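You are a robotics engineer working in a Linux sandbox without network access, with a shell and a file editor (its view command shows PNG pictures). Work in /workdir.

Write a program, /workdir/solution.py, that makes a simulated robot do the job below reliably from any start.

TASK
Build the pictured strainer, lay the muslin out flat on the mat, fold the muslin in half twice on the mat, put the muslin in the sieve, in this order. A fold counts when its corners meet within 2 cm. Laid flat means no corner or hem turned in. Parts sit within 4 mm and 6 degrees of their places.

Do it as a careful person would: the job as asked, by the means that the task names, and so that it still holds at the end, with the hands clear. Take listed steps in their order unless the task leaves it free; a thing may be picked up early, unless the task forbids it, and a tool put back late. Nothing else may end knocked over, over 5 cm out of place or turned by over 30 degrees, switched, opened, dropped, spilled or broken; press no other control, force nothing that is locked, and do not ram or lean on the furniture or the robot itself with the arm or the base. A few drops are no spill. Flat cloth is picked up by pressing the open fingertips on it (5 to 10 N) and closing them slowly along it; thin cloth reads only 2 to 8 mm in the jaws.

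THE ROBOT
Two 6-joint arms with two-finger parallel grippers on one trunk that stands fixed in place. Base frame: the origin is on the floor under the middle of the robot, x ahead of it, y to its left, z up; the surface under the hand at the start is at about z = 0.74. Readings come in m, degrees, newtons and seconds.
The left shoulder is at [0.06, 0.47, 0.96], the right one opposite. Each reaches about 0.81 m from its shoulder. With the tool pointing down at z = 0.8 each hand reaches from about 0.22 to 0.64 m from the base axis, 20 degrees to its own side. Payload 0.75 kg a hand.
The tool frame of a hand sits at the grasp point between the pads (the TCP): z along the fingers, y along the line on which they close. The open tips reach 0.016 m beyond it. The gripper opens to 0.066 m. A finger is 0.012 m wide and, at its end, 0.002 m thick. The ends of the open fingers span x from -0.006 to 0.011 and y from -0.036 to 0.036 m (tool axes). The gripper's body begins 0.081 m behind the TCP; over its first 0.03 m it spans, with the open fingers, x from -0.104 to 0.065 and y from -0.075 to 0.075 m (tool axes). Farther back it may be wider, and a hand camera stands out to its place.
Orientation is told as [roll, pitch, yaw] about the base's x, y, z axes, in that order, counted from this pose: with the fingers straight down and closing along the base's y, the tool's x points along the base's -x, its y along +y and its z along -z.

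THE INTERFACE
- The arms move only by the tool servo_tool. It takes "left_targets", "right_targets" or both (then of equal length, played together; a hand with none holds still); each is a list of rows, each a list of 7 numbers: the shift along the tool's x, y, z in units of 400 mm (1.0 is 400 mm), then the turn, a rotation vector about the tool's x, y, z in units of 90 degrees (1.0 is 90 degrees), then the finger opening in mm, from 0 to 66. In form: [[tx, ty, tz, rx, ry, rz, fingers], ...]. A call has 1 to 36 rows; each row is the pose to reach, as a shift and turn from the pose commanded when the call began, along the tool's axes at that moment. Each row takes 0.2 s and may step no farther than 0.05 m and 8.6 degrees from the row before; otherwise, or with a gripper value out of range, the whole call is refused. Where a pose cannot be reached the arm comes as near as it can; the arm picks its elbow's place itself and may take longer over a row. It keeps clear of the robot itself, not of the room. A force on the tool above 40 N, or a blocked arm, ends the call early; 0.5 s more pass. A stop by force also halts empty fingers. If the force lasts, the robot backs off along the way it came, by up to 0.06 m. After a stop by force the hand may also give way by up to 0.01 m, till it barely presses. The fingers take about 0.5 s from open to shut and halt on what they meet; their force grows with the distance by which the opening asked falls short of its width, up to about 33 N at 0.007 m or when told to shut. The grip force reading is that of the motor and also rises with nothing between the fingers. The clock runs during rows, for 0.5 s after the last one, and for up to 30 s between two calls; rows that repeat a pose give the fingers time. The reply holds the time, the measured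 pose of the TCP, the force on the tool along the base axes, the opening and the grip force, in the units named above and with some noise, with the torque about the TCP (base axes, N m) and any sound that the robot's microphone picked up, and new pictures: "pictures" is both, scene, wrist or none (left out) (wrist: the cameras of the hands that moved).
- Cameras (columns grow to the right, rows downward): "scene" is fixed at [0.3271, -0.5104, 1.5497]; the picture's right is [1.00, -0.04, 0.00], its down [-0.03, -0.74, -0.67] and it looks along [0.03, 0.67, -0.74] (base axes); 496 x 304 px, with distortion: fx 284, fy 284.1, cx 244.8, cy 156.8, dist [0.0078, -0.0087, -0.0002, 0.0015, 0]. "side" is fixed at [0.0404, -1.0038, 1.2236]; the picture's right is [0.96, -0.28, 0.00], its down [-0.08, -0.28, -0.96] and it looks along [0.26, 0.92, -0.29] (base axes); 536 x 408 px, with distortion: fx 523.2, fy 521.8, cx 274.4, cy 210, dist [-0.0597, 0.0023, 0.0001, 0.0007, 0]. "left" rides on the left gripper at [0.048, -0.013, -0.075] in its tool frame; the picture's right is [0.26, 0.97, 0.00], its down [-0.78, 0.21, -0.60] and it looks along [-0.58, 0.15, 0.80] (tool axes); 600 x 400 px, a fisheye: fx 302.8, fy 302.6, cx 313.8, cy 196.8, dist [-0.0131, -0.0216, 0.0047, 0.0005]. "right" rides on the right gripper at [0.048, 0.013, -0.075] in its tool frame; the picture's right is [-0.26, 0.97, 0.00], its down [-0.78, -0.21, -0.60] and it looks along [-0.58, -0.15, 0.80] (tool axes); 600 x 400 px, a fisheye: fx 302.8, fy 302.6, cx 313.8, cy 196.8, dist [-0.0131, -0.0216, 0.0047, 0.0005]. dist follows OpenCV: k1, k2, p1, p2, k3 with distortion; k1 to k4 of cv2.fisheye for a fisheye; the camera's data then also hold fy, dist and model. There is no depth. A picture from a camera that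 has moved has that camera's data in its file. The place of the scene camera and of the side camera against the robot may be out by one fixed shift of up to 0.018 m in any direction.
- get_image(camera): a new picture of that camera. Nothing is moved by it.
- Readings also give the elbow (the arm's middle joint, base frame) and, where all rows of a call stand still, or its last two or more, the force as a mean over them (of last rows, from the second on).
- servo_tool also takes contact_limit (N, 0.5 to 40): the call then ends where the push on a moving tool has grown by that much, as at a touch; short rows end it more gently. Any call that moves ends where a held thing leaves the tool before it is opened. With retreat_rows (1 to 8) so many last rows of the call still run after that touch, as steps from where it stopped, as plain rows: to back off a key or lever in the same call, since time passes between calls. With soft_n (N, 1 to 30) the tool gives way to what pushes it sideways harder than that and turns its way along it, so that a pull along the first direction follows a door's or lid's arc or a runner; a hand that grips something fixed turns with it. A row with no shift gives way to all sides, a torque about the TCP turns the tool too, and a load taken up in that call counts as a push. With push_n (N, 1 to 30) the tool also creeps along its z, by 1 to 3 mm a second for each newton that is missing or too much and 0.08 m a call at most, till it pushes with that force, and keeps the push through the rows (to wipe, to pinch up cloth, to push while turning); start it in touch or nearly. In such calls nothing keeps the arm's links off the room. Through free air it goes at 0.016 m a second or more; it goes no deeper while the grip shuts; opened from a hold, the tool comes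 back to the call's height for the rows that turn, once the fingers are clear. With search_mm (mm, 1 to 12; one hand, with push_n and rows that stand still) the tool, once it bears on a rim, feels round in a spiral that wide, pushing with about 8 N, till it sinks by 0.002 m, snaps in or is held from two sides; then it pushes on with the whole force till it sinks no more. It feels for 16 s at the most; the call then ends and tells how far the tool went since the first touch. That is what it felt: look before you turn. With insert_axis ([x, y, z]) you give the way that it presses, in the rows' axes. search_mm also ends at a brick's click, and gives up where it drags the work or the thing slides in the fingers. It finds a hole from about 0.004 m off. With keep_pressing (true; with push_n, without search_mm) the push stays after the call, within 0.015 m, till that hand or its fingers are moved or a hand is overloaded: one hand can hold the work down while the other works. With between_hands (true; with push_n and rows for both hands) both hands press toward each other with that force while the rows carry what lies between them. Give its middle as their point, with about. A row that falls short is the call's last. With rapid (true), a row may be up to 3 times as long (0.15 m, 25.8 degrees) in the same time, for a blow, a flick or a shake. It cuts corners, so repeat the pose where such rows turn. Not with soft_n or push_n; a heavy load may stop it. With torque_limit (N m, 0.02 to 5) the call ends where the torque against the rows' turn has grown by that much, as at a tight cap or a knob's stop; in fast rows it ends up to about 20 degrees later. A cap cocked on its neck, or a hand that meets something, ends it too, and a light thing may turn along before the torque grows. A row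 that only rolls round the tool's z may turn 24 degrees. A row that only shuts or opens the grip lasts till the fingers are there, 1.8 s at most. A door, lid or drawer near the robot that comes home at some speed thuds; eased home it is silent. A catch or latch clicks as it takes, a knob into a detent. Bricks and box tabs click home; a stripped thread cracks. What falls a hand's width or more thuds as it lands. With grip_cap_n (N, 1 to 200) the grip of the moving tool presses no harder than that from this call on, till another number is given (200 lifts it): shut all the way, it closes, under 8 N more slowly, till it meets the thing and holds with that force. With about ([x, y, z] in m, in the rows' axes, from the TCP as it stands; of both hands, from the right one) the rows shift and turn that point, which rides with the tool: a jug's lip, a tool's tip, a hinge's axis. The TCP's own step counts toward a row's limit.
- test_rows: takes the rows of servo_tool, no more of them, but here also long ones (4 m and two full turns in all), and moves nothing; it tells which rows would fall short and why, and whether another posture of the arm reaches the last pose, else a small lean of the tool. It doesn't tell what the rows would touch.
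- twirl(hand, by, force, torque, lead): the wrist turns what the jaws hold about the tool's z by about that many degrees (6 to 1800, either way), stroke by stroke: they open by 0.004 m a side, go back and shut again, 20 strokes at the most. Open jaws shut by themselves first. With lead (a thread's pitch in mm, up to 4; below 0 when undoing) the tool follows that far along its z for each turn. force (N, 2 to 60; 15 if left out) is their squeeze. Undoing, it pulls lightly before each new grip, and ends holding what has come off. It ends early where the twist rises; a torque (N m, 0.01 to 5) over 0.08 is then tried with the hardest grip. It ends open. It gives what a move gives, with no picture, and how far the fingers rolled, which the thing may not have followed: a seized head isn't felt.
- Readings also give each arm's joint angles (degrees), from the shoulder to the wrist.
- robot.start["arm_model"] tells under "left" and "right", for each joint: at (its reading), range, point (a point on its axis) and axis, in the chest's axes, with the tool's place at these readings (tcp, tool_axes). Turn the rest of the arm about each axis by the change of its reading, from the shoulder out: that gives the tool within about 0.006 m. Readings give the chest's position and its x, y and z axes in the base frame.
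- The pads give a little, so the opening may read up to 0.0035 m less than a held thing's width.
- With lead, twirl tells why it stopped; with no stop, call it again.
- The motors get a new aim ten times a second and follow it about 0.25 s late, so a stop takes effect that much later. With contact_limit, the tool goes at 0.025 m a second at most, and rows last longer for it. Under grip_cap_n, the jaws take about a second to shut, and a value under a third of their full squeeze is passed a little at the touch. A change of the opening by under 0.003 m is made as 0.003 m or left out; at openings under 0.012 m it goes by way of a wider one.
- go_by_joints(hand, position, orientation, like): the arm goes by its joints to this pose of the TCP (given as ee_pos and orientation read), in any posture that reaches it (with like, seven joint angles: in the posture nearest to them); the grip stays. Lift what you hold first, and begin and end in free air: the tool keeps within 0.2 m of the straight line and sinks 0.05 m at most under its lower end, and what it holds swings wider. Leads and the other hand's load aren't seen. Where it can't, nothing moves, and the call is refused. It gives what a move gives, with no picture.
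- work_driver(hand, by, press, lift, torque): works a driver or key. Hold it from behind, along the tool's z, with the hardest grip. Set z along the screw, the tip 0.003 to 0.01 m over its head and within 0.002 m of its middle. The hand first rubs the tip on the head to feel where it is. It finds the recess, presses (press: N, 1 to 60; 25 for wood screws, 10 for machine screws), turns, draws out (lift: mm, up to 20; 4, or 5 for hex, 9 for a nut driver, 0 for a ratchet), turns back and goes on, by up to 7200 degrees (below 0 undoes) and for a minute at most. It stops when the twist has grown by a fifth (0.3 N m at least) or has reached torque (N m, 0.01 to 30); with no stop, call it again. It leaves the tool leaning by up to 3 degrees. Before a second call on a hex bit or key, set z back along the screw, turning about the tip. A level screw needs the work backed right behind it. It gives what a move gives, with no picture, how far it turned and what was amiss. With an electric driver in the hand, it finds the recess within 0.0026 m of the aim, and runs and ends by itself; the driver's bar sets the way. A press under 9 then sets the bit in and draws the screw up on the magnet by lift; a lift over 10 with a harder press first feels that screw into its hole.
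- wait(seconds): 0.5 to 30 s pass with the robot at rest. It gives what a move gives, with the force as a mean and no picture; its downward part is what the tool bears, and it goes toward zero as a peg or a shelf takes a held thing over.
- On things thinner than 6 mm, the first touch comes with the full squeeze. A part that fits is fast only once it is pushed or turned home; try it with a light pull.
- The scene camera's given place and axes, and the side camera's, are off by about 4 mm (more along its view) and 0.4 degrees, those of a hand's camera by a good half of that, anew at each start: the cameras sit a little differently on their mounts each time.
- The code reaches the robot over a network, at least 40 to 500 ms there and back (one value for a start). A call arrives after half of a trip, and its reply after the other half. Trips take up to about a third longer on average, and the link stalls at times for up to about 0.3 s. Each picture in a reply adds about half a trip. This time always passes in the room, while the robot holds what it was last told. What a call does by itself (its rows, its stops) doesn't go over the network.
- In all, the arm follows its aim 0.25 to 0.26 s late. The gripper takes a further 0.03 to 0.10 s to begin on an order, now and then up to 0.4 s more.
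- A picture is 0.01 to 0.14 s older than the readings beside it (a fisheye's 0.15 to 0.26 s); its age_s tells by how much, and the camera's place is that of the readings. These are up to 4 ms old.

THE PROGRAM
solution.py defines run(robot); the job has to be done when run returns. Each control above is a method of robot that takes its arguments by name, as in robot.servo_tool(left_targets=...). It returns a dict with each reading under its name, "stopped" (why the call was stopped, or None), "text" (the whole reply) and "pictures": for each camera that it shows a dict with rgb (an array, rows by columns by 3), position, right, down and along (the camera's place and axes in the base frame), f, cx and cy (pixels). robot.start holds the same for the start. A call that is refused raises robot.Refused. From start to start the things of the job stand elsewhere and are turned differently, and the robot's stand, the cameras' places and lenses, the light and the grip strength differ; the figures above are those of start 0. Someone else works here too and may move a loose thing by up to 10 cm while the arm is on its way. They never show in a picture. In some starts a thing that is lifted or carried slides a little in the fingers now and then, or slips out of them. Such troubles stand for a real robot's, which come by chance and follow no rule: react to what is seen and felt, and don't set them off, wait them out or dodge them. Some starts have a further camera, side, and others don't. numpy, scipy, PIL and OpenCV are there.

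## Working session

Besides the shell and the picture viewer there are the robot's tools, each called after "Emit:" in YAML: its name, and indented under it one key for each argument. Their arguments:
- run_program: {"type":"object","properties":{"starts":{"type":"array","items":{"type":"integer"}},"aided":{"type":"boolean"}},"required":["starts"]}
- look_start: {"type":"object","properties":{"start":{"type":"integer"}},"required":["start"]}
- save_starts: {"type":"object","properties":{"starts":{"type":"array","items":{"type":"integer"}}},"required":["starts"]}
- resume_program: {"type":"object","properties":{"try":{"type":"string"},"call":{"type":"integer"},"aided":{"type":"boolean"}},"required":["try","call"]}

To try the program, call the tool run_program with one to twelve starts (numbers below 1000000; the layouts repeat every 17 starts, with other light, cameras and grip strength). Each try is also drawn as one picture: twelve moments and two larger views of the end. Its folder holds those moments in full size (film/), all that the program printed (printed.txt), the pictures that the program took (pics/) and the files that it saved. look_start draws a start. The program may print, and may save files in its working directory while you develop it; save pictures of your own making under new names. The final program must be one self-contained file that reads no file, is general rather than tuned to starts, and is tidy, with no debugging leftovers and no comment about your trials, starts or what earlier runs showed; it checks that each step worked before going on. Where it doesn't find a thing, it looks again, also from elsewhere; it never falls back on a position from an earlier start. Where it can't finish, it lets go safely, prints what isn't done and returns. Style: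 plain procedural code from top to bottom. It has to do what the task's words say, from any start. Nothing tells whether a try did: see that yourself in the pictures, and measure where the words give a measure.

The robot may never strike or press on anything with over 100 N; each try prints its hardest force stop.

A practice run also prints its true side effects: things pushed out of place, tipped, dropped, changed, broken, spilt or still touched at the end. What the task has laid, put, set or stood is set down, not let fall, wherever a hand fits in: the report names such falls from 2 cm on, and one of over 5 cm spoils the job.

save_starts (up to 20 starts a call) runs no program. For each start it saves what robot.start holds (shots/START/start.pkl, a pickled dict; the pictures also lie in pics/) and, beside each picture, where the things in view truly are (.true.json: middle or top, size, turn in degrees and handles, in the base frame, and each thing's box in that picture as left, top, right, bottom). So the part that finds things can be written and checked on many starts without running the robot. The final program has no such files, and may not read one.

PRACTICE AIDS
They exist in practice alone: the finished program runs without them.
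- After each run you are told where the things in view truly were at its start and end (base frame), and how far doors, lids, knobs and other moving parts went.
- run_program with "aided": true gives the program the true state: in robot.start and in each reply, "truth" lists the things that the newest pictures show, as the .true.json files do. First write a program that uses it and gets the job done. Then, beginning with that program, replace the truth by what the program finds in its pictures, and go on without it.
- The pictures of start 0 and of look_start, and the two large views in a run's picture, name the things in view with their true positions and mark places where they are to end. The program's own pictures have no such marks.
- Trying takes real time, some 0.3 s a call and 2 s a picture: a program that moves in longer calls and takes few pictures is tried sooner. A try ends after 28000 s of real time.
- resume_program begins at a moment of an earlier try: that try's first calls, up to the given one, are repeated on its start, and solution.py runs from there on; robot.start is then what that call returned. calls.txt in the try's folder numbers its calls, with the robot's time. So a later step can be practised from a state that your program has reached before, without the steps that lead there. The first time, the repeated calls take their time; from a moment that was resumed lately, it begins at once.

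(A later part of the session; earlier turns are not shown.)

```bash
cd /workdir && cat src/40_space.py src/45_map.py src/60_cloth.py
```

```text
# ---------------------------------------------------------------- room to move

TIP = np.array([0.002, 0.0, 0.015])
HAND_BALLS = np.array([[0.003, 0, -0.015, 0.016], [0.003, -0.02, -0.05, 0.024], [0.003, 0.02, -0.05, 0.024],
                       [0, -0.052, -0.088, 0.028], [0, 0, -0.088, 0.03], [0, 0.052, -0.088, 0.028],
                       [0.045, 0, -0.086, 0.024], [-0.05, 0, -0.13, 0.026], [-0.092, 0, -0.122, 0.03],
                       [0, 0, -0.13, 0.042], [0, 0, -0.17, 0.04], [0, 0, -0.2, 0.04]])


def at_tip(R, point):
    """The tool's pose with these axes and its fingertips at the point."""
    return pose(R, np.asarray(point, float) - R @ TIP)


def tip_of(T):
    return apply(T, TIP)


def leaning(yaw, way, lean):
    """Tool axes with the fingers pointing down and, by the angle `lean`, toward the bearing `way`."""
    return rot(heading(way - np.pi / 2) * lean) @ tool_axes(yaw)


def outward(w, hand, point):
    return bearing(np.asarray(point) - w[hand]["points"][1])


def arm_balls(w, hand, T):
    """Balls (x, y, z, radius) that cover the hand at T and its forearm."""
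    shoulder, wrist = w[hand]["points"][1], apply(T, [0, 0, -0.2])
    span = wrist - shoulder
    rise = np.sqrt(max(0.303 ** 2 - span @ span / 4, 0.0))
    elbow = shoulder + span / 2 + rise * unit(UP - unit(span) * unit(span)[2])
    forearm = wrist + np.linspace(0.15, 1.0, 6)[:, None] * (elbow - wrist)
    return np.vstack([np.c_[apply(T, HAND_BALLS[:, :3]), HAND_BALLS[:, 3]], np.c_[forearm, np.full(6, 0.045)]])


def room_left(balls, blocks):
    """The least gap between the balls and upright blocks, each given as (pose of its top, half length, half width)."""
    gaps = [balls[3:, 2] - balls[3:, 3] - TABLE]
    for top, half_x, half_y in blocks:
        local = apply(inv(top), balls[:, :3])
        beyond = np.c_[np.abs(local[:, :2]) - [half_x, half_y], local[:, 2]]
        gaps.append(np.linalg.norm(np.maximum(beyond, 0), axis=1) - balls[:, 3])
    return min(gap.min() for gap in gaps)


def gap_between(a, b):
    return (np.linalg.norm(a[:, None, :3] - b[None, :, :3], axis=2) - a[:, None, 3] - b[None, :, 3]).min()


def fits(w, hand, T, margin=0.012):
    """Whether the arm can hold the tool at T with joints to spare, clear of what stands on the table."""
    if np.linalg.norm(apply(T, [0, 0, -0.2]) - w[hand]["points"][1]) > 0.585:
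        return False
    return room_left(arm_balls(w, hand, T), w["blocks"].values()) > margin and reachable(w[hand], T)


def hold_pose(w, hand, point, yaw, least=0.0):
    """The most upright pose that fits with the fingertips at the point and this yaw, or None."""
    way = outward(w, hand, point)
    for lean in np.radians(np.arange(0, 66, 5)):
        for turn in (0.0, np.pi, 0.8, -0.8, 2.3, -2.3) if 0 < lean < 0.55 else (0.0,):
            T = at_tip(leaning(yaw, way + turn, lean), point)
            if lean >= least and fits(w, hand, T):
                return T
    return None


def watch_pose(w, hand, target, turn, distance, least=0.0, ahead=0.3):
    """A pose that fits, from which the hand's camera looks down on the target as steeply as it can."""
    way = outward(w, hand, target)
    in_tool = w[hand]["mount"][:3, 3] + distance * np.array([-np.sin(ahead), 0.0, np.cos(ahead)])
    for lean in np.arange(least, 1.1, 0.07):
        R = rot(heading(way - np.pi / 2) * lean) @ tool_axes(way + turn, ahead)
        T = pose(R, np.asarray(target, float) - R @ in_tool)
        if fits(w, hand, T, 0.03):
            return T
    return None


def park(w, hand):
    return pose(tool_axes(-SIDES[hand] * 1.3, -0.2), [0.32, SIDES[hand] * 0.33, 1.05])


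def clearance(w, poses):
    """The least gap that the hands, at these poses or where they are, leave to each other and to what stands there."""
    balls = [arm_balls(w, hand, poses[hand] if hand in poses else tool(w, hand)) for hand in HANDS]
    return min(gap_between(*balls), *(room_left(own, w["blocks"].values()) for own in balls))


def tightest(w, starts, route):
    paths, still = lay_path(w, starts, route, 0.04), {hand: tool(w, hand) for hand in HANDS}
    return min(clearance(w, {**still, **dict(zip(paths, poses))}) for poses in zip(*paths.values()))


def travel(w, goals, then=None, **options):
    """Take the hands to their goals through free air, by a detour if the straight way is too tight."""
    regain_aims(w, goals)
    starts = {hand: tool(w, hand) for hand in goals}
    enough, routes = min(0.02, clearance(w, goals) - 0.002, clearance(w, starts) - 0.002), []
    for aside, up in ((0, 0), (0.04, 0), (0, 0.06), (0.08, 0), (0.06, 0.08), (0.12, 0.04), (0, 0.16), (0.12, 0.16)):
        route = {hand: [shifted(T, [0, SIDES[hand] * aside, up]) for T in (starts[hand], goal) if aside or up] + [goal]
                 for hand, goal in goals.items()}
        routes.append((tightest(w, starts, route), route))
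        if routes[-1][0] >= enough:
            break
    route = max(routes, key=lambda pair: pair[0])[1]
    if max(r[0] for r in routes) < enough: print("TIGHT", max(r[0] for r in routes))  # DEV
    return move_hands(w, {hand: route[hand] + (then[hand] if then else []) for hand in goals}, **{"step": 0.042, **options})


def learn_touch(w, hand, height, doubt=0.0007):
    """Update the filter with the fingertips being at this height."""
    def tip_height(state):
        return tip_of(tool(w, hand, state=state))[2]

    J = np.array([tip_height(w["state"] + 1e-6 * d) - tip_height(w["state"]) for d in np.eye(len(w["state"]))]) / 1e-6
    gain = w["doubt"] @ J / (J @ w["doubt"] @ J + doubt ** 2)
    print("touch", hand, (tip_height(w["state"]) - height) * 1e3, np.sqrt(J @ w["doubt"] @ J) * 1e3)  # DEV
    w["state"] = w["state"] + gain * (height - tip_height(w["state"]))
    w["doubt"] = w["doubt"] - np.outer(gain, J @ w["doubt"])


def press(w, force, openings):
    """Bear down with this force where the tools are, while each hand's fingers take its openings."""
    return play(w, {hand: [pressing_aim(w[hand], w[hand]["q"], force)] * len(own) for hand, own in openings.items()}, openings)


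def watch(w, poses):
    """Go to these poses with open fingers and take a view from each."""
    if not travel(w, poses, grip=OPEN, pictures="wrist"):
        rise(w, poses, 0.06)
        travel(w, poses, grip=OPEN, pictures="wrist")
    pictures = w["reply"]["pictures"]
    return [make_view(w, hand, pictures[hand]) if hand in pictures else look(w, hand) for hand in poses]


def rise(w, hands, height, **options):
    return move_hands(w, {hand: [raised(tool(w, hand), height)] for hand in hands}, **options)


def feel_height(w, spots, height):
    """Touch a bare surface of known height with the shut fingertips, to learn where these are."""
    travel(w, {hand: raised(T, 0.07) for hand, T in spots.items()}, {hand: [raised(T, 0.012)] for hand, T in spots.items()},
           grip=0.0, learn=True)
    for _ in range(8):
        before = {hand: tip_of(tool(w, hand))[2] for hand in spots}
        press(w, 6.0, dict.fromkeys(spots, [0.0] * 3))
        if all(before[hand] - tip_of(tool(w, hand))[2] < 0.0005 for hand in spots):
            break
    for hand in spots:
        learn_touch(w, hand, height)
    rise(w, spots, 0.07)


# ---------------------------------------------------------------- the table from above
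# A map is an array over the table: its rows run along x and its columns along y.

CELL = 0.0015
MAP_START, MAP_END = np.array([0.18, -0.48]), np.array([0.78, 0.86])
MAP_XY = np.stack(np.meshgrid(*map(np.arange, MAP_START, MAP_END, [CELL, CELL]), indexing="ij"), -1)


def overhead(view, z):
    """The view's colours laid on the map at height z, and which cells it sees."""
    coarse = MAP_START + CELL * (np.stack(np.indices(-(-np.array(MAP_XY.shape[:2]) // 4)), -1) * 4 + 1.5)
    local = apply(inv(view["camera"]), np.dstack([coarse, np.full(coarse.shape[:2], z)]))
    uv = cv2.resize(project(view, local), None, fx=4, fy=4)[:MAP_XY.shape[0], :MAP_XY.shape[1]]
    near = np.linalg.norm(MAP_XY - view["camera"][:2, 3], axis=2) < 2.0 * (view["camera"][2, 3] - z)
    return sample(view["smooth"], uv), (sample(view["free"], uv, cv2.INTER_NEAREST) > 0) & near


def covered(T, half_x, half_y):
    """The cells inside a rectangle."""
    local = (MAP_XY - T[:2, 3]) @ T[:2, :2]
    return (np.abs(local[..., 0]) < half_x) & (np.abs(local[..., 1]) < half_y)


def tidy(mask, opening=2, closing=2):
    mask = cv2.morphologyEx(mask.astype(np.uint8), cv2.MORPH_OPEN, disc(opening))
    return cv2.morphologyEx(mask, cv2.MORPH_CLOSE, disc(closing))


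def patches(mask):
    """The outlines of a map's patches, counter-clockwise and in metres, largest first, each with its area."""
    found = []
    for contour in cv2.findContours(mask.astype(np.uint8), cv2.RETR_EXTERNAL, cv2.CHAIN_APPROX_NONE)[0]:
        points = MAP_START + CELL * contour[:, 0, ::-1]
        area = cv2.contourArea(points.astype(np.float32), True)
        found.append((abs(area), points if area > 0 else points[::-1]))
    return sorted(found, key=lambda patch: -patch[0])


def hide_surroundings(w, view):
    """Mask the other arm and the things that stand on the table."""
    to_camera = inv(view["camera"])
    other = HANDS[1 - HANDS.index(view["hand"])]
    for *middle, radius in arm_balls(w, other, tool(w, other)):
        hide(view, apply(to_camera, middle + 1.4 * radius * np.vstack([np.eye(3), -np.eye(3)])))
    for top, half_x, half_y in w["blocks"].values():
        corners = [[x, y, z] for x in (-half_x, half_x) for y in (-half_y, half_y) for z in (0, TABLE - top[2, 3])]
        hide(view, apply(to_camera @ top, corners))


# ---------------------------------------------------------------- seeing the muslin

SIDE = 0.24
MAT_TOP, MAT_HALF = 0.744, 0.15


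def mat_shape(eye):
    return silhouette(rectangle(MAT_HALF, MAT_HALF, 0, BLUER, 0.01), 0.004, eye)


def cloth_cells(w, view):
    """Which cells show muslin in this view, and which can be judged at all."""
    hide_surroundings(w, view)
    colour, seen = overhead(view, MAT_TOP + 0.001)
    mat = place_of(w, "mat")
    on_mat, off_mat = covered(mat, MAT_HALF - 0.005, MAT_HALF - 0.005), ~covered(mat, MAT_HALF + 0.005, MAT_HALF + 0.005)
    red, blueness = colour[..., 0], colour[..., 2] - colour[..., 0]
    if (seen & off_mat).sum() < 200:
        blue, table_red = 60.0, 180.0
    else:
        blue = np.percentile(blueness[seen & off_mat], 65)
        table_red = np.median(red[seen & off_mat & (blueness > 0.6 * blue)])
    dark = table_red / 1.36
    if (seen & on_mat).sum() > 2000:
        dark = min(np.percentile(red[seen & on_mat], 15) * 1.05, dark * 1.15)
    white = np.percentile(red[seen], 99.5) if seen.any() else 255.0
    pale = blueness < 0.42 * blue
    bright = red > dark + max(0.4 * (white - dark), 0.2 * dark)
    cloth = np.where(on_mat, bright, pale & np.where(off_mat, red > 0.6 * dark, bright))
    arm = cv2.dilate((red < 0.6 * dark).astype(np.uint8), disc(2)) > 0
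    beside = MAP_XY[..., 1] < w["cloth_limit"]
    return cloth, seen & ~arm & beside & (on_mat | (table_red < 232) & (MAP_XY[..., 0] > TABLE_EDGE))


def find_cloth(w, views):
    """The muslin's outline as all these views agree on it, or None."""
    votes = [cloth_cells(w, view) for view in views]
    judged = np.any([seen for _, seen in votes], 0)
    mask = tidy(np.all([cloth | ~seen for cloth, seen in votes], 0) & judged)
    for area, points in patches(mask):
        cells = tuple(np.round((points - MAP_START) / CELL).astype(int).T)
        cut = cv2.dilate(np.pad(~judged, 1, constant_values=True).astype(np.uint8), disc(3))[1:-1, 1:-1][cells] > 0
        if 0.08 < area / SIDE ** 2 < 1.25 and cut.mean() < 0.45 and np.ptp(points, axis=0).max() < 1.6 * SIDE:
            return {"outline": evenly(points), "share": area / SIDE ** 2, "cut": points[cut],
                    "middle": np.r_[middle_of(points), MAT_TOP]}
    return None


def middle_of(points):
    moments = cv2.moments(points.astype(np.float32))
    return np.array([moments["m10"], moments["m01"]]) / moments["m00"]


def evenly(points, step=0.002):
    """A closed outline, smoothed and cut into equal steps."""
    points = sum(np.roll(points, k, 0) for k in (-1, 0, 1)) / 3
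    closed = np.vstack([points, points[:1]])
    length = np.r_[0, np.cumsum(np.linalg.norm(np.diff(closed, axis=0), axis=1))]
    return np.stack([np.interp(np.arange(0, length[-1], step), length, closed[:, k]) for k in (0, 1)], 1)


def fit_line(points):
    """A point on the best line, its direction along the points' order, and their scatter about it."""
    middle = points.mean(0)
    _, sizes, axes = np.linalg.svd(points - middle, full_matrices=False)
    return middle, axes[0] * np.sign(axes[0] @ (points[-1] - points[0])), sizes[1] / np.sqrt(len(points))


def cross2(a, b):
    return a[..., 0] * b[..., 1] - a[..., 1] * b[..., 0]


def jutting_points(cloth):
    """The places where the outline juts out, each with the way into the cloth and how much it is like a true corner."""
    outline, found = cloth["outline"], []
    before, after = unit(outline - np.roll(outline, 9, 0)), unit(np.roll(outline, -9, 0) - outline)
    turn = np.arctan2(cross2(before, after), (before * after).sum(1))
    for k in np.flatnonzero((turn > 0.45) & (turn >= np.max([np.roll(turn, k) for k in range(-9, 10)], 0))):
        if len(cloth["cut"]) and np.linalg.norm(cloth["cut"] - outline[k], axis=1).min() < 0.008:
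            continue
        _, first, rough_first = fit_line(np.roll(outline, -k, 0)[-20:-2])
        _, second, rough_second = fit_line(np.roll(outline, -k, 0)[3:21])
        angle = np.arctan2(cross2(first, second), first @ second)
        likeness = np.exp(-((angle - np.pi / 2) / 0.4) ** 2 - (max(rough_first, rough_second) / 0.003) ** 2
                          - (max(angle - turn[k], 0) / 0.5) ** 2)
        found.append({"point": np.r_[outline[k], MAT_TOP], "inward": bearing(after[k] - before[k] + second - first),
                      "turn": turn[k], "likeness": likeness, "index": k})
    return found


def four_sides(cloth):
    """The corners of the four-sided figure that fits the outline best, counter-clockwise, and the outline's worst miss."""
    outline = cloth["outline"]
    corners = cv2.boxPoints(cv2.minAreaRect(outline.astype(np.float32))).astype(float)
    corners = corners if cross2(corners[1] - corners[0], corners[2] - corners[1]) > 0 else corners[::-1]
    for _ in range(2):
        sides = np.roll(corners, -1, 0) - corners
        depth = cross2(unit(sides), outline[:, None] - corners)
        along = ((outline[:, None] - corners) * sides).sum(2) / (sides ** 2).sum(1)
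        lines = []
        for k in range(4):
            own = (np.abs(depth).argmin(1) == k) & (np.abs(along[:, k] - 0.5) < 0.4)
            if own.sum() < 8:
                return corners, 1.0
            lines.append(fit_line(outline[own][np.argsort(along[own, k])])[:2])
        corners = np.array([a + u * cross2(b - a, v) / cross2(u, v) for (a, u), (b, v) in zip(lines[-1:] + lines, lines)])
    depth = cross2(unit(np.roll(corners, -1, 0) - corners), outline[:, None] - corners)
    missing = np.linalg.norm(outline[:, None] - corners, axis=2).min(0)
    return corners, max(np.abs(depth.min(1)).max(), 0.7 * missing.max())
```

```bash
cd /workdir && cat src/65_handle.py src/70_fold.py t5.py devc.py
```

```text
# ---------------------------------------------------------------- handling the muslin

PINCH_OPENING, PINCH_INSET, PINCH_PUSH, PINCH_SHUT = 36.0, 0.014, 7.0, 1.2
HEM_INSET = 0.008


def on_mat_by(w, point):
    """How far a point lies inside the mat's edge."""
    return MAT_HALF - np.abs(apply(inv(place_of(w, "mat")), point)[:2]).max()


def depth_in(cloth, point):
    """How far a point lies inside the muslin's outline."""
    return cv2.pointPolygonTest(1000 * cloth["outline"].astype(np.float32), (1000 * point[0], 1000 * point[1]), True) / 1000


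def pinch_spot(w, cloth, point, way):
    """Where to set the fingertips' middle to pinch the muslin's edge near a point, closing along `way`; or None."""
    half, across = PINCH_OPENING / 2000, np.cross(UP, way)
    for aside in sorted(np.arange(-0.024, 0.025, 0.002), key=abs):
        track = [point + aside * across + far * way for far in np.arange(-0.01, 0.02, 0.002)]
        edge = next((spot for spot in track if depth_in(cloth, spot) > 0.001), None)
        if edge is None or depth_in(cloth, edge + (PINCH_INSET + half) * way) < HEM_INSET:
            continue
        for deeper in np.arange(0.0, 0.03, 0.003):
            middle = edge + (PINCH_INSET + deeper) * way
            outer, inner = on_mat_by(w, middle - half * way), on_mat_by(w, middle + half * way)
            if min(outer, inner) > 0.001 or max(outer, inner) < -0.006:
                return np.r_[middle[:2], (MAT_TOP if outer > 0 else TABLE) + 0.001]
        return np.r_[(edge + PINCH_INSET * way)[:2], MAT_TOP + 0.001]
    return None


def level_poses(w, hand, spot, yaw, rolls=(0.0,)):
    """The most upright pose that fits with the fingertips on the spot at this yaw, with its cost; or None."""
    leans = [(pitch, roll) for pitch in np.radians(np.arange(-50, 51, 5)) for roll in rolls]
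    for pitch, roll in sorted(leans, key=np.linalg.norm):
        T = raised(at_tip(tool_axes(yaw, pitch, roll), spot), 0.006 * abs(np.sin(pitch)))
        if fits(w, hand, T, 0.008) and fits(w, hand, raised(T, 0.04), 0.008):
            return (pitch / 0.6) ** 2 + (roll / 0.6) ** 2 + 0.1 * wrap(yaw - outward(w, hand, spot)) ** 2, T
    return None


def pinch_poses(w, hand, cloth, point, way, skews=(0.0, 0.3, -0.3, 0.6, -0.6)):
    """Poses for pinching the muslin's edge at a point, closing about along `way`, best first, each with its cost."""
    found = []
    for skew in skews:
        spot = pinch_spot(w, cloth, point, rot(UP * skew) @ way)
        for flip in (-np.pi / 2, np.pi / 2) if spot is not None else ():
            option = level_poses(w, hand, spot, bearing(way) + skew + flip)
            if option is not None:
                found.append((option[0] + (skew / 0.45) ** 2, option[1]))
    return sorted(found, key=lambda option: option[0])


def holds_cloth(w, hand):
    return w[hand]["opening"] > 0.0011


def pinch(w, poses, ways):
    """Press the open fingertips on the muslin, close them along it and lift a little; tell whether all hands hold it."""
    travel(w, {hand: raised(T, 0.1) for hand, T in poses.items()}, {hand: [raised(T, 0.012)] for hand, T in poses.items()},
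           grip=PINCH_OPENING, learn=True)
    empty = dict(poses)
    for attempt in range(2):
        move_hands(w, {hand: [T] for hand, T in empty.items()}, step=0.006)
        press(w, PINCH_PUSH + 2 * attempt, {hand: [w[hand]["grip"]] * 2 for hand in empty})
        for h, T in empty.items(): print('pressed', h, miss_of(w, h, T, TIP) * 1e3, w[h]['force'], np.degrees(split_turn(w[h], T)).round(), np.degrees(rotvec(T[:3, :3].T @ tool(w, h)[:3, :3])).round(1))  # DEV
        for _ in range(3):
            wide = {hand: 1000 * w[hand]["opening"] for hand in empty}
            if press(w, PINCH_PUSH + 2 * attempt, {hand: [*(np.linspace(wide[hand], 13, 6)[1:] if wide[hand] > 16 else [PINCH_SHUT] * 5),
                                                          PINCH_SHUT, PINCH_SHUT] for hand in empty}):
                break
        for h in empty: print('shut', h, w[h]['opening'], w['reply'][h + '_grasp_force'], w[h]['force'])  # DEV
        for _ in range(3):
            if move_hands(w, {hand: [raised(T, 0.025)] for hand, T in empty.items()}, step=0.012, grip=PINCH_SHUT):
                break
        print('lifted', [w[h]['opening'] for h in empty], [w['reply'][h + '_grasp_force'] for h in empty])  # DEV
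        empty = {hand: shifted(T, 0.008 * ways[hand]) for hand, T in poses.items() if not holds_cloth(w, hand)}
        if not empty:
            regain_aims(w, poses)
            return True
        if attempt == 0:
            regain_aims(w, empty)
            move_hands(w, {hand: [raised(T, 0.015)] for hand, T in empty.items()}, grip=PINCH_OPENING + 14)
    move_hands(w, {hand: [raised(T, 0.006)] for hand, T in poses.items()}, step=0.012)
    let_go(w, {hand: -ways[hand] for hand in poses})
    return False


def let_go(w, aways):
    """Open the fingers, and draw each hand off the muslin the way given for it."""
    set_grips(w, aways, 14.0)
    rows = {hand: [shifted(tool(w, hand), 0.012 * away + UP * 0.002), shifted(tool(w, hand), 0.02 * away + UP * 0.08)]
            for hand, away in aways.items()}
    for _ in range(3):
        if move_hands(w, rows, grip=20.0, step=0.02):
            break
        rows = {hand: own[-1:] for hand, own in rows.items()}


def set_grips(w, hands, opening):
    return play(w, {hand: [w[hand]["aim"]] * 3 for hand in hands}, dict.fromkeys(hands, [opening] * 3))


def look_at_cloth(w, target):
    """Find the muslin near the target, with both cameras if both hands reach there."""
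    views = []
    loosen(w, "mat", 0.004, 0.025)
    for turn, distance in ((1.75, 0.42), (0.2, 0.38), (-1.0, 0.38)):
        poses = {hand: watch_pose(w, hand, target, -SIDES[hand] * turn, distance, 0.42 if turn > 1 else 0.0) for hand in HANDS}
        if turn < 1 or target[1] < -0.15 or poses["left"] is None:
            poses["left"] = park(w, "left")
        if poses["right"] is None:
            poses["right"] = park(w, "right")
        new = watch(w, poses)
        for view in new:
            observe(w, view, "mat", mat_shape)
        views += new
        cloth = find_cloth(w, views)
        if cloth is not None and len(cloth["cut"]) < 8:
            break
        if cloth is not None:
            target = cloth["middle"]
    return cloth


def draw_out(w, cloth):
    """Lift the muslin by one point of its outline, and lay it out lengthwise over the mat."""
    mat, options = place_of(w, "mat")[:3, 3], []
    for hand in HANDS:
        along = np.array([0.0, SIDES[hand], 0.0])
        first = mat + [0.0, -0.025, 0.0]
        points = [first - 0.13 * along + UP * 0.35, first - 0.13 * along + UP * 0.27,
                  first + 0.09 * along + UP * 0.05, first + 0.13 * along + UP * 0.008]
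        for jut in jutting_points(cloth):
            for cost, T in pinch_poses(w, hand, cloth, jut["point"], heading(jut["inward"]))[:2]:
                score = jut["turn"] + 2 * jut["likeness"] - 0.3 * cost - staleness(w, jut) + w["chance"].uniform(0, 0.2)
                options.append((score, hand, T, jut, [tip_of(T) + UP * 0.25] + points, along))
    for _, hand, T, jut, points, along in sorted(options, key=lambda option: -option[0]):
        route = [hold_pose(w, hand, point, split_turn(w[hand], T)[2]) for point in points]
        if all(step is not None for step in route):
            other = HANDS[1 - HANDS.index(hand)]
            travel(w, {other: park(w, other)})
            w["held_at"] = [jut["point"]]
            if pinch(w, {hand: T}, {hand: heading(jut["inward"])}):
                carry(w, {hand: route}, 0.03)
                w["held_at"] = []
                let_go(w, {hand: along})
            return


def carry(w, routes, step):
    """Take the muslin along the routes; if it slips, lower what is still held. Tell whether it all arrived."""
    arrived = move_hands(w, routes, step=step)
    if not arrived and any(holds_cloth(w, hand) for hand in routes):
        regain_aims(w, routes)
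        move_hands(w, {hand: route[-1:] for hand, route in routes.items()}, step=step)
    return arrived and all(holds_cloth(w, hand) for hand in routes)


def staleness(w, jut):
    """1 for a point where a hand lately let go or failed, else 0."""
    return float(any(np.linalg.norm((jut["point"] - point)[:2]) < 0.045 for point in w["held_at"]))


def lay_frame(w):
    mat = place_of(w, "mat")
    return upright(*mat[:3, 3], wrap(yaw_of(mat), np.pi / 2))


def lay_route(w, plan, width):
    """Both hands' poses from holding the muslin up, `width` apart, to having trailed it down on the mat; or None."""
    frame, end = lay_frame(w), SIDE / 2 - HEM_INSET if plan["hem"] else 0.07
    left = min(width / 2 - 0.012, 0.11)
    route = {}
    for hand in HANDS:
        points = [apply(frame, [plan["way"] * ahead, left - (hand == "right") * width, height]) for ahead, height in
                  ((end - 0.27, 0.27), (end - 0.235, 0.19), (end - 0.065, 0.045), (end, 0.002))]
        yaw = plan["yaws"][hand]
        inward = SIDES[hand] * np.sign(np.cos(yaw - yaw_of(frame)))
        last = level_poses(w, hand, points[-1], yaw, inward * np.radians([0, 10, 20, 30]))
        route[hand] = [hold_pose(w, hand, point, yaw) for point in points[:-1]] + [last and last[1]]
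        if any(T is None for T in route[hand]):
            return None
    return route


def plan_spread(w, cloth, juts, hem):
    """How both hands pinch these two points and lay the muslin down with the same side up, or None."""
    span = unit(juts["left"]["point"] - juts["right"]["point"])
    square = yaw_of(lay_frame(w))
    swing = wrap(square + np.pi / 2 - bearing(span))
    way = np.sign(cross2(span, cloth["middle"] - juts["right"]["point"]))
    options = {hand: pinch_poses(w, hand, cloth, juts[hand]["point"], -SIDES[hand] * span) for hand in HANDS}
    routes = {}
    for left, right in sorted(((a, b) for a in options["left"] for b in options["right"]), key=lambda p: p[0][0] + p[1][0]):
        poses = {"left": left[1], "right": right[1]}
        turned = {hand: split_turn(w[hand], T)[2] + swing for hand, T in poses.items()}
        plan = {"pinch": poses, "hem": hem, "way": way, "span": span, "cost": left[0] + right[0] + 0.5 * swing ** 2,
                "yaws": {hand: yaw + wrap(square - yaw, np.pi) for hand, yaw in turned.items()},
                "width": np.linalg.norm(tip_of(left[1]) - tip_of(right[1])) - 0.025}
        if clearance(w, poses) < 0.006:
            continue
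        key = tuple(np.round(list(plan["yaws"].values()), 1))
        if key not in routes:
            routes[key] = lay_route(w, plan, max(plan["width"], 0.18))
        if routes[key] and all(abs(split_turn(w[hand], routes[key][hand][0])[2] - plan["yaws"][hand]) < 1 for hand in HANDS):
            plan["width"] = max(plan["width"], 0.18)
            plan["route"] = {hand: [raised(poses[hand], 0.17)] + routes[key][hand] for hand in HANDS}
            if tightest(w, poses, plan["route"]) > 0.003:
                return plan
    return None


def choose_spread(w, cloth):
    """The plan for the two points of the outline that are most like the ends of one hem, or None."""
    juts, outline, pairs = jutting_points(cloth), cloth["outline"], []
    for first in juts:
        for second in juts:
            span = second["point"] - first["point"]
            length, count = np.linalg.norm(span), (second["index"] - first["index"]) % len(outline)
            if length < 0.185 or count > len(outline) / 2:
                continue
            bulge = np.abs(cross2(unit(span), np.roll(outline, -first["index"], 0)[:count] - first["point"][:2])).max()
            hem = bulge < 0.018 and 0.2 < length < 0.262
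            stale = staleness(w, first), staleness(w, second)
            score = (first["likeness"] + second["likeness"] + 0.3 * (first["turn"] + second["turn"]) + 4 * length
                     + hem * (1 + 2 * max(first["likeness"], second["likeness"])) - 0.3 * sum(stale) - 3 * min(stale)
                     + w["chance"].uniform(0, 0.2))
            pairs += [(score, dict(zip(HANDS, pair)), hem) for pair in ((first, second), (second, first))
                      if pair[0]["point"][1] - pair[1]["point"][1] > -0.06]
    best = None
    for score, pair, hem in sorted(pairs, key=lambda pair: -pair[0]):
        if best is not None and score < best["score"]:
            break
        plan = plan_spread(w, cloth, pair, hem)
        if plan is not None and (best is None or score - 0.3 * plan["cost"] > best["score"]):
            best = dict(plan, score=score - 0.3 * plan["cost"], pair=pair)
    return best


def hands_apart(w):
    return np.linalg.norm(tip_of(tool(w, "left")) - tip_of(tool(w, "right")))


def draw_taut(w, poses, step):
    """Move the hands apart from these poses until they begin to lag."""
    along = tip_of(poses["left"]) - tip_of(poses["right"])
    for extra in np.arange(step, 0.2, step):
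        move_hands(w, {hand: [shifted(poses[hand], SIDES[hand] * unit(along) * extra / 2)] for hand in HANDS}, step=0.008)
        lag = np.linalg.norm(along) + extra - hands_apart(w)
        print("stretch", round(hands_apart(w), 4), round(lag * 1e3, 1), w["left"]["opening"], w["right"]["opening"])  # DEV
        if lag > 0.0045 or hands_apart(w) > 1.3 * SIDE or not all(holds_cloth(w, hand) for hand in HANDS):
            break


def spread_out(w, plan):
    """Lift the muslin with both hands, draw it taut, and trail it down on the mat."""
    w["held_at"] = [jut["point"] for jut in plan["pair"].values()]
    if not pinch(w, plan["pinch"], {hand: -SIDES[hand] * plan["span"] for hand in HANDS}):
        return
    route = plan["route"]
    held = carry(w, {hand: route[hand][:2] for hand in HANDS}, 0.03)
    cloth_state(w, "hanging")  # DEV
    if held:
        draw_taut(w, {hand: route[hand][1] for hand in HANDS}, 0.009 if plan["hem"] else 0.014)
        route = lay_route(w, plan, hands_apart(w) - (0.002 if plan["hem"] else 0.008)) or route
    held = carry(w, {hand: route[hand][-4:] for hand in HANDS}, 0.02) and held
    cloth_state(w, "down")  # DEV
    w["held_at"] = [tip_of(tool(w, hand)) for hand in HANDS]
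    aways = {hand: SIDES[hand] * lay_frame(w)[:3, 1] for hand in HANDS}
    if held and plan["hem"] and IRON:
        wipe_off(w, {hand: route[hand][-1] for hand in HANDS}, aways)
    else:
        let_go(w, aways)


IRON = 3.0


def wipe_off(w, poses, aways):
    """Let go of both corners by stroking outward over them with the inner fingers."""
    set_grips(w, poses, 14.0)
    for hand in HANDS:
        poses[hand] = raised(poses[hand], 0.007 * abs(poses[hand][2, 1]))
    lengths = {hand: max(far for far in (0.01, 0.02, 0.03, 0.04, 0.05)
                         if far < 0.015 or fits(w, hand, shifted(poses[hand], far * aways[hand]), 0.003)) for hand in HANDS}
    move_hands(w, {hand: [shifted(T, lengths[hand] * aways[hand])] for hand, T in poses.items()}, step=0.006, force=IRON, grip=20.0)
    print("wiped", lengths, w["left"]["force"], w["right"]["force"])  # DEV
    rise(w, poses, 0.08)


# ---------------------------------------------------------------- folding

FOLD_SHORT, FOLD_RISE = 0.014, 0.7


def fold_routes(w, hand, cloth, start, goal):
    """Ways for a hand to pinch the hem at `start` and turn it over to `goal`, each as its cost and its poses."""
    way, reach = unit(goal - start), np.linalg.norm(goal - start) / 2 - FOLD_SHORT
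    routes = []
    for cost, T in pinch_poses(w, hand, cloth, start, way, (0.0, 0.3, -0.3)):
        yaw = split_turn(w[hand], T)[2]
        arc = [hold_pose(w, hand, (start + goal) / 2 - reach * np.cos(angle) * way
                         + UP * (0.008 + FOLD_RISE * reach * np.sin(angle)), yaw) for angle in np.linspace(0.6, np.pi, 6)]
        if all(T is not None for T in arc):
            routes.append((cost + max(np.linalg.norm(split_turn(w[hand], T)[:2]) / 0.8 for T in arc) ** 2, [T] + arc))
    return routes


def plan_fold(w, cloth, corners, both_hands):
    """Each hand's poses for folding the figure with these corners in half across its longer sides, or None."""
    corners, plans = np.c_[corners, np.full(4, MAT_TOP)], []
    for k in range(4):
        a, b, c, d = np.roll(corners, -k, 0)
        if np.linalg.norm(c - b) < 0.8 * SIDE:
            continue
        if not both_hands:
            plans += [(cost, {hand: poses}) for hand in HANDS for cost, poses in fold_routes(w, hand, cloth, (a + b) / 2, (c + d) / 2)]
        elif abs(a[1] - b[1]) > 0.5 * SIDE:
            inset = 0.013 / np.linalg.norm(b - a)
            shares = (inset, 1 - inset) if a[1] > b[1] else (1 - inset, inset)
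            left, right = (fold_routes(w, hand, cloth, a + (b - a) * share, d + (c - d) * share) for hand, share in zip(HANDS, shares))
            plans += [(one[0] + other[0], {"left": one[1], "right": other[1]}) for one in left for other in right]
    for cost, routes in sorted(plans, key=lambda plan: plan[0]):
        if not both_hands or min(clearance(w, dict(zip(routes, poses))) for poses in zip(*routes.values())) > 0.008:
            print("fold plan", cost, *[(h, np.degrees(split_turn(w[h], routes[h][0])).round(), tip_of(routes[h][0])) for h in routes])  # DEV
            return routes
    return None


def fold(w, routes):
    """Pinch the hem, turn it over and let it go; tell whether every hand held it."""
    for hand in HANDS:
        if hand not in routes:
            travel(w, {hand: park(w, hand)})
    ways = {hand: unit((tip_of(route[-1]) - tip_of(route[0])) * [1, 1, 0]) for hand, route in routes.items()}
    if not pinch(w, {hand: route[0] for hand, route in routes.items()}, ways):
        return False
    held = carry(w, {hand: route[1:] for hand, route in routes.items()}, 0.015)
    cloth_state(w, "turned over")  # DEV
    let_go(w, ways)
    return held

def run(robot):
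    global PINCH_OPENING, PINCH_INSET, IRON
    w = aided_start(robot); m = place_of(w, "mat")[:3, 3]; v = w["var"]
    PINCH_OPENING, PINCH_INSET = [(34., .013), (46., .019), (40., .027)][v % 3]
    IRON = [3., 0.][v // 6 % 2]
    target = np.array([.52, -.22, MAT_TOP])
    for k in range(7):
        checkpoint(w, k)
        cloth = look_at_cloth(w, target); cloth_state(w, "seen %.2f" % cloth["share"])
        corners, miss = four_sides(cloth); print("quad", miss, np.linalg.norm(corners - np.roll(corners, 1, 0), axis=1))
        if miss < .016 and cloth["share"] > .95 or k == 6: break
        plan = choose_spread(w, cloth) if cloth["middle"][1] > -.15 else None
        if plan: print("plan", plan["score"], plan["hem"], plan["way"], plan["width"], np.degrees(list(plan["yaws"].values()))); spread_out(w, plan)
        else: draw_out(w, cloth)
        target = m + [0, -.02, 0] if cloth_state(w).mean(0)[1] > -.15 else cloth["middle"]
    if k < 6:
        for both in (True, False):
            checkpoint(w, "fold")
            fold(w, plan_fold(w, cloth, corners, both))
            cloth = look_at_cloth(w, target); cloth_state(w, "seen %.2f" % cloth["share"])
            corners, miss = four_sides(cloth); print("quad", miss, np.linalg.norm(corners - np.roll(corners, 1, 0), axis=1))
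    save_map(w)

LAYOUT = {(0.409, 0.009): 0, (0.404, 0.049): 1, (0.41, 0.046): 2, (0.428, 0.028): 3, (0.417, 0.051): 4, (0.396, 0.011): 5, (0.397, 0.057): 6, (0.42, 0.081): 7, (0.381, 0.051): 8, (0.424, 0.059): 9, (0.388, 0.019): 10, (0.423, 0.035): 11, (0.439, 0.06): 12, (0.403, 0.031): 13, (0.408, 0.027): 14, (0.409, 0.026): 15, (0.433, 0.051): 16}
rad = np.radians
def truth(w, name):
    return [t for t in w["reply"].get("truth", []) if t["name"] == name and "centre" in t]
MAT_SHAPE = lambda e: silhouette(rectangle(.15, .15, 0, BLUER, .01), .004, e)
def cloth_state(w, tag=""):
    for t in truth(w, "muslin"):
        c = np.array(t["own_corners"]); w["true_corners"] = c; w["open"] = t.get("lies_open")
        print("  cloth", tag, t["own_corners"], t.get("lies_open"), t.get("top_z"), np.linalg.norm(c - np.roll(c, -1, 0), axis=1).round(3))
        return c
    print("  cloth", tag, "not in view"); return w["true_corners"]

def show_map(w, views, cloth, tr=(), box=(.18, .7, -.36, .26)):
    col = np.zeros(MAP_XY.shape[:2] + (3,)); n = np.zeros(MAP_XY.shape[:2])
    for v in views:
        c, s = overhead(v, .745); col += c * s[..., None]; n += s
    im = np.ascontiguousarray((col / np.maximum(n, 1)[..., None]).clip(0, 255).astype(np.uint8))
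    P = lambda p: tuple(np.round((np.asarray(p[:2]) - MAP_START) / CELL).astype(int)[::-1].tolist())
    if cloth:
        for p in cloth['outline']: cv2.circle(im, P(p), 0, (255, 0, 0))
        for j in jutting_points(cloth):
            cv2.line(im, P(j['point']), P(j['point'] + .02 * heading(j['inward'])), (0, 160, 0), 1); cv2.circle(im, P(j['point']), int(2 + 6 * j['likeness']), (0, 160, 0), 1)
    for t in tr:
        if t['name'] == 'muslin':
            for c in t['own_corners']: cv2.drawMarker(im, P(c), (255, 0, 255), cv2.MARKER_TILTED_CROSS, 7)
    w["_map"] = (im, P, box, "%.2f" % cloth['share'] if cloth else '-')
def save_map(w, marks=(), text=""):
    im, P, box, t = w.pop("_map"); im = im.copy()
    for p in marks: cv2.line(im, P(p[0]), P(p[1]), (0, 0, 255), 5)
    a, b = P([box[0], box[2]]), P([box[1], box[3]])
    im = np.ascontiguousarray(im[a[1]:b[1], a[0]:b[0]][::-1, ::-1]); cv2.putText(im, "%d: %s %s" % (len(_LOG), t, text), (4, 18), 0, .55, (255, 0, 0), 2)
    cv2.imwrite("map_%03d.png" % len(_LOG), im[..., ::-1])
_find_cloth = find_cloth
def find_cloth(w, views):
    c = _find_cloth(w, views); show_map(w, views, c, w["reply"].get("truth", [])); return c
_pinch = pinch
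def pinch(w, poses, *a, **k):
    if "_map" in w: save_map(w, [[apply(T, TIP + [0, s * PINCH_OPENING / 2000, 0]) for s in (-1, 1)] for T in poses.values()])
    r = _pinch(w, poses, *a, **k); cloth_state(w, "pinched"); return r
def checkpoint(w, tag):
    print("checkpoint", tag); _pickle.dump({k: v for k, v in w.items() if k not in ("robot", "reply", "_map", "last_fit")}, open("ck_%03d.pkl" % len(_LOG), "wb"))
def aided_start(robot):
    w = new_world(robot); w["chance"] = np.random.default_rng(int(robot.start["left_ee_pos"][0] * 1e4)); w["true_corners"] = None
    mat, base = truth(w, "mat")[0], truth(w, "strainer base")[0]; w["var"] = LAYOUT[tuple(mat["centre"][:2])]
    for hand in HANDS: reset_aim(w, hand)
    assume(w, "mat", upright(*mat["centre"][:2], .744, wrap(rad(mat["yaw"]), np.pi / 2)), .0004, .0004, .005)
    w["blocks"]["strainer"] = (upright(*base["centre"][:2], .868, rad(base["yaw"])), .122, .096)
    w["blocks"]["sieve"] = (upright(*base["centre"][:2], .892, rad(base["yaw"])), .088, .088)
    m = place_of(w, "mat")[:3, 3]; w["cloth_limit"] = base["centre"][1] - .125
    for v in watch(w, {h: watch_pose(w, h, m, SIDES[h] * 1.0, .33, .55) for h in HANDS}): observe(w, v, "mat", mat_shape)
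    for v in watch(w, {h: watch_pose(w, h, m, -SIDES[h] * 1.75, .4, .42) for h in HANDS}): observe(w, v, "mat", mat_shape)
    feel_height(w, {h: hold_pose(w, h, apply(lay_frame(w), [-.03, SIDES[h] * .1, 0]), yaw_of(lay_frame(w))) for h in HANDS}, MAT_TOP)
    w["held_at"] = []
    return w

def resumed(robot, path):
    w = _pickle.load(open("/workdir/runs/" + path, "rb")); w["robot"] = robot; take_readings(w, robot.start)
    for h in HANDS: reset_aim(w, h)
    return w
_SHOTS = []
def snap(w, hand, point, tag, size=70, view=None):
    v = view or look(w, hand); u = pixels(v, np.array(point))
    im = cv2.resize(cv2.getRectSubPix(v["rgb"], (2 * size, 2 * size), tuple(map(float, u))), (220, 220), interpolation=cv2.INTER_CUBIC)
    im = np.ascontiguousarray((255 * (im[::-1, ::-1] / 255.) ** 1.5).astype(np.uint8)); cv2.putText(im, tag, (3, 14), 0, .5, (255, 0, 0), 1); _SHOTS.append(im)
    M = np.zeros((220 * ((len(_SHOTS) + 6) // 7), 1540, 3), np.uint8)
    for k, i in enumerate(_SHOTS): M[k // 7 * 220:k // 7 * 220 + 220, k % 7 * 220:k % 7 * 220 + 220] = i
    cv2.imwrite("snaps.png", M[..., ::-1])
```

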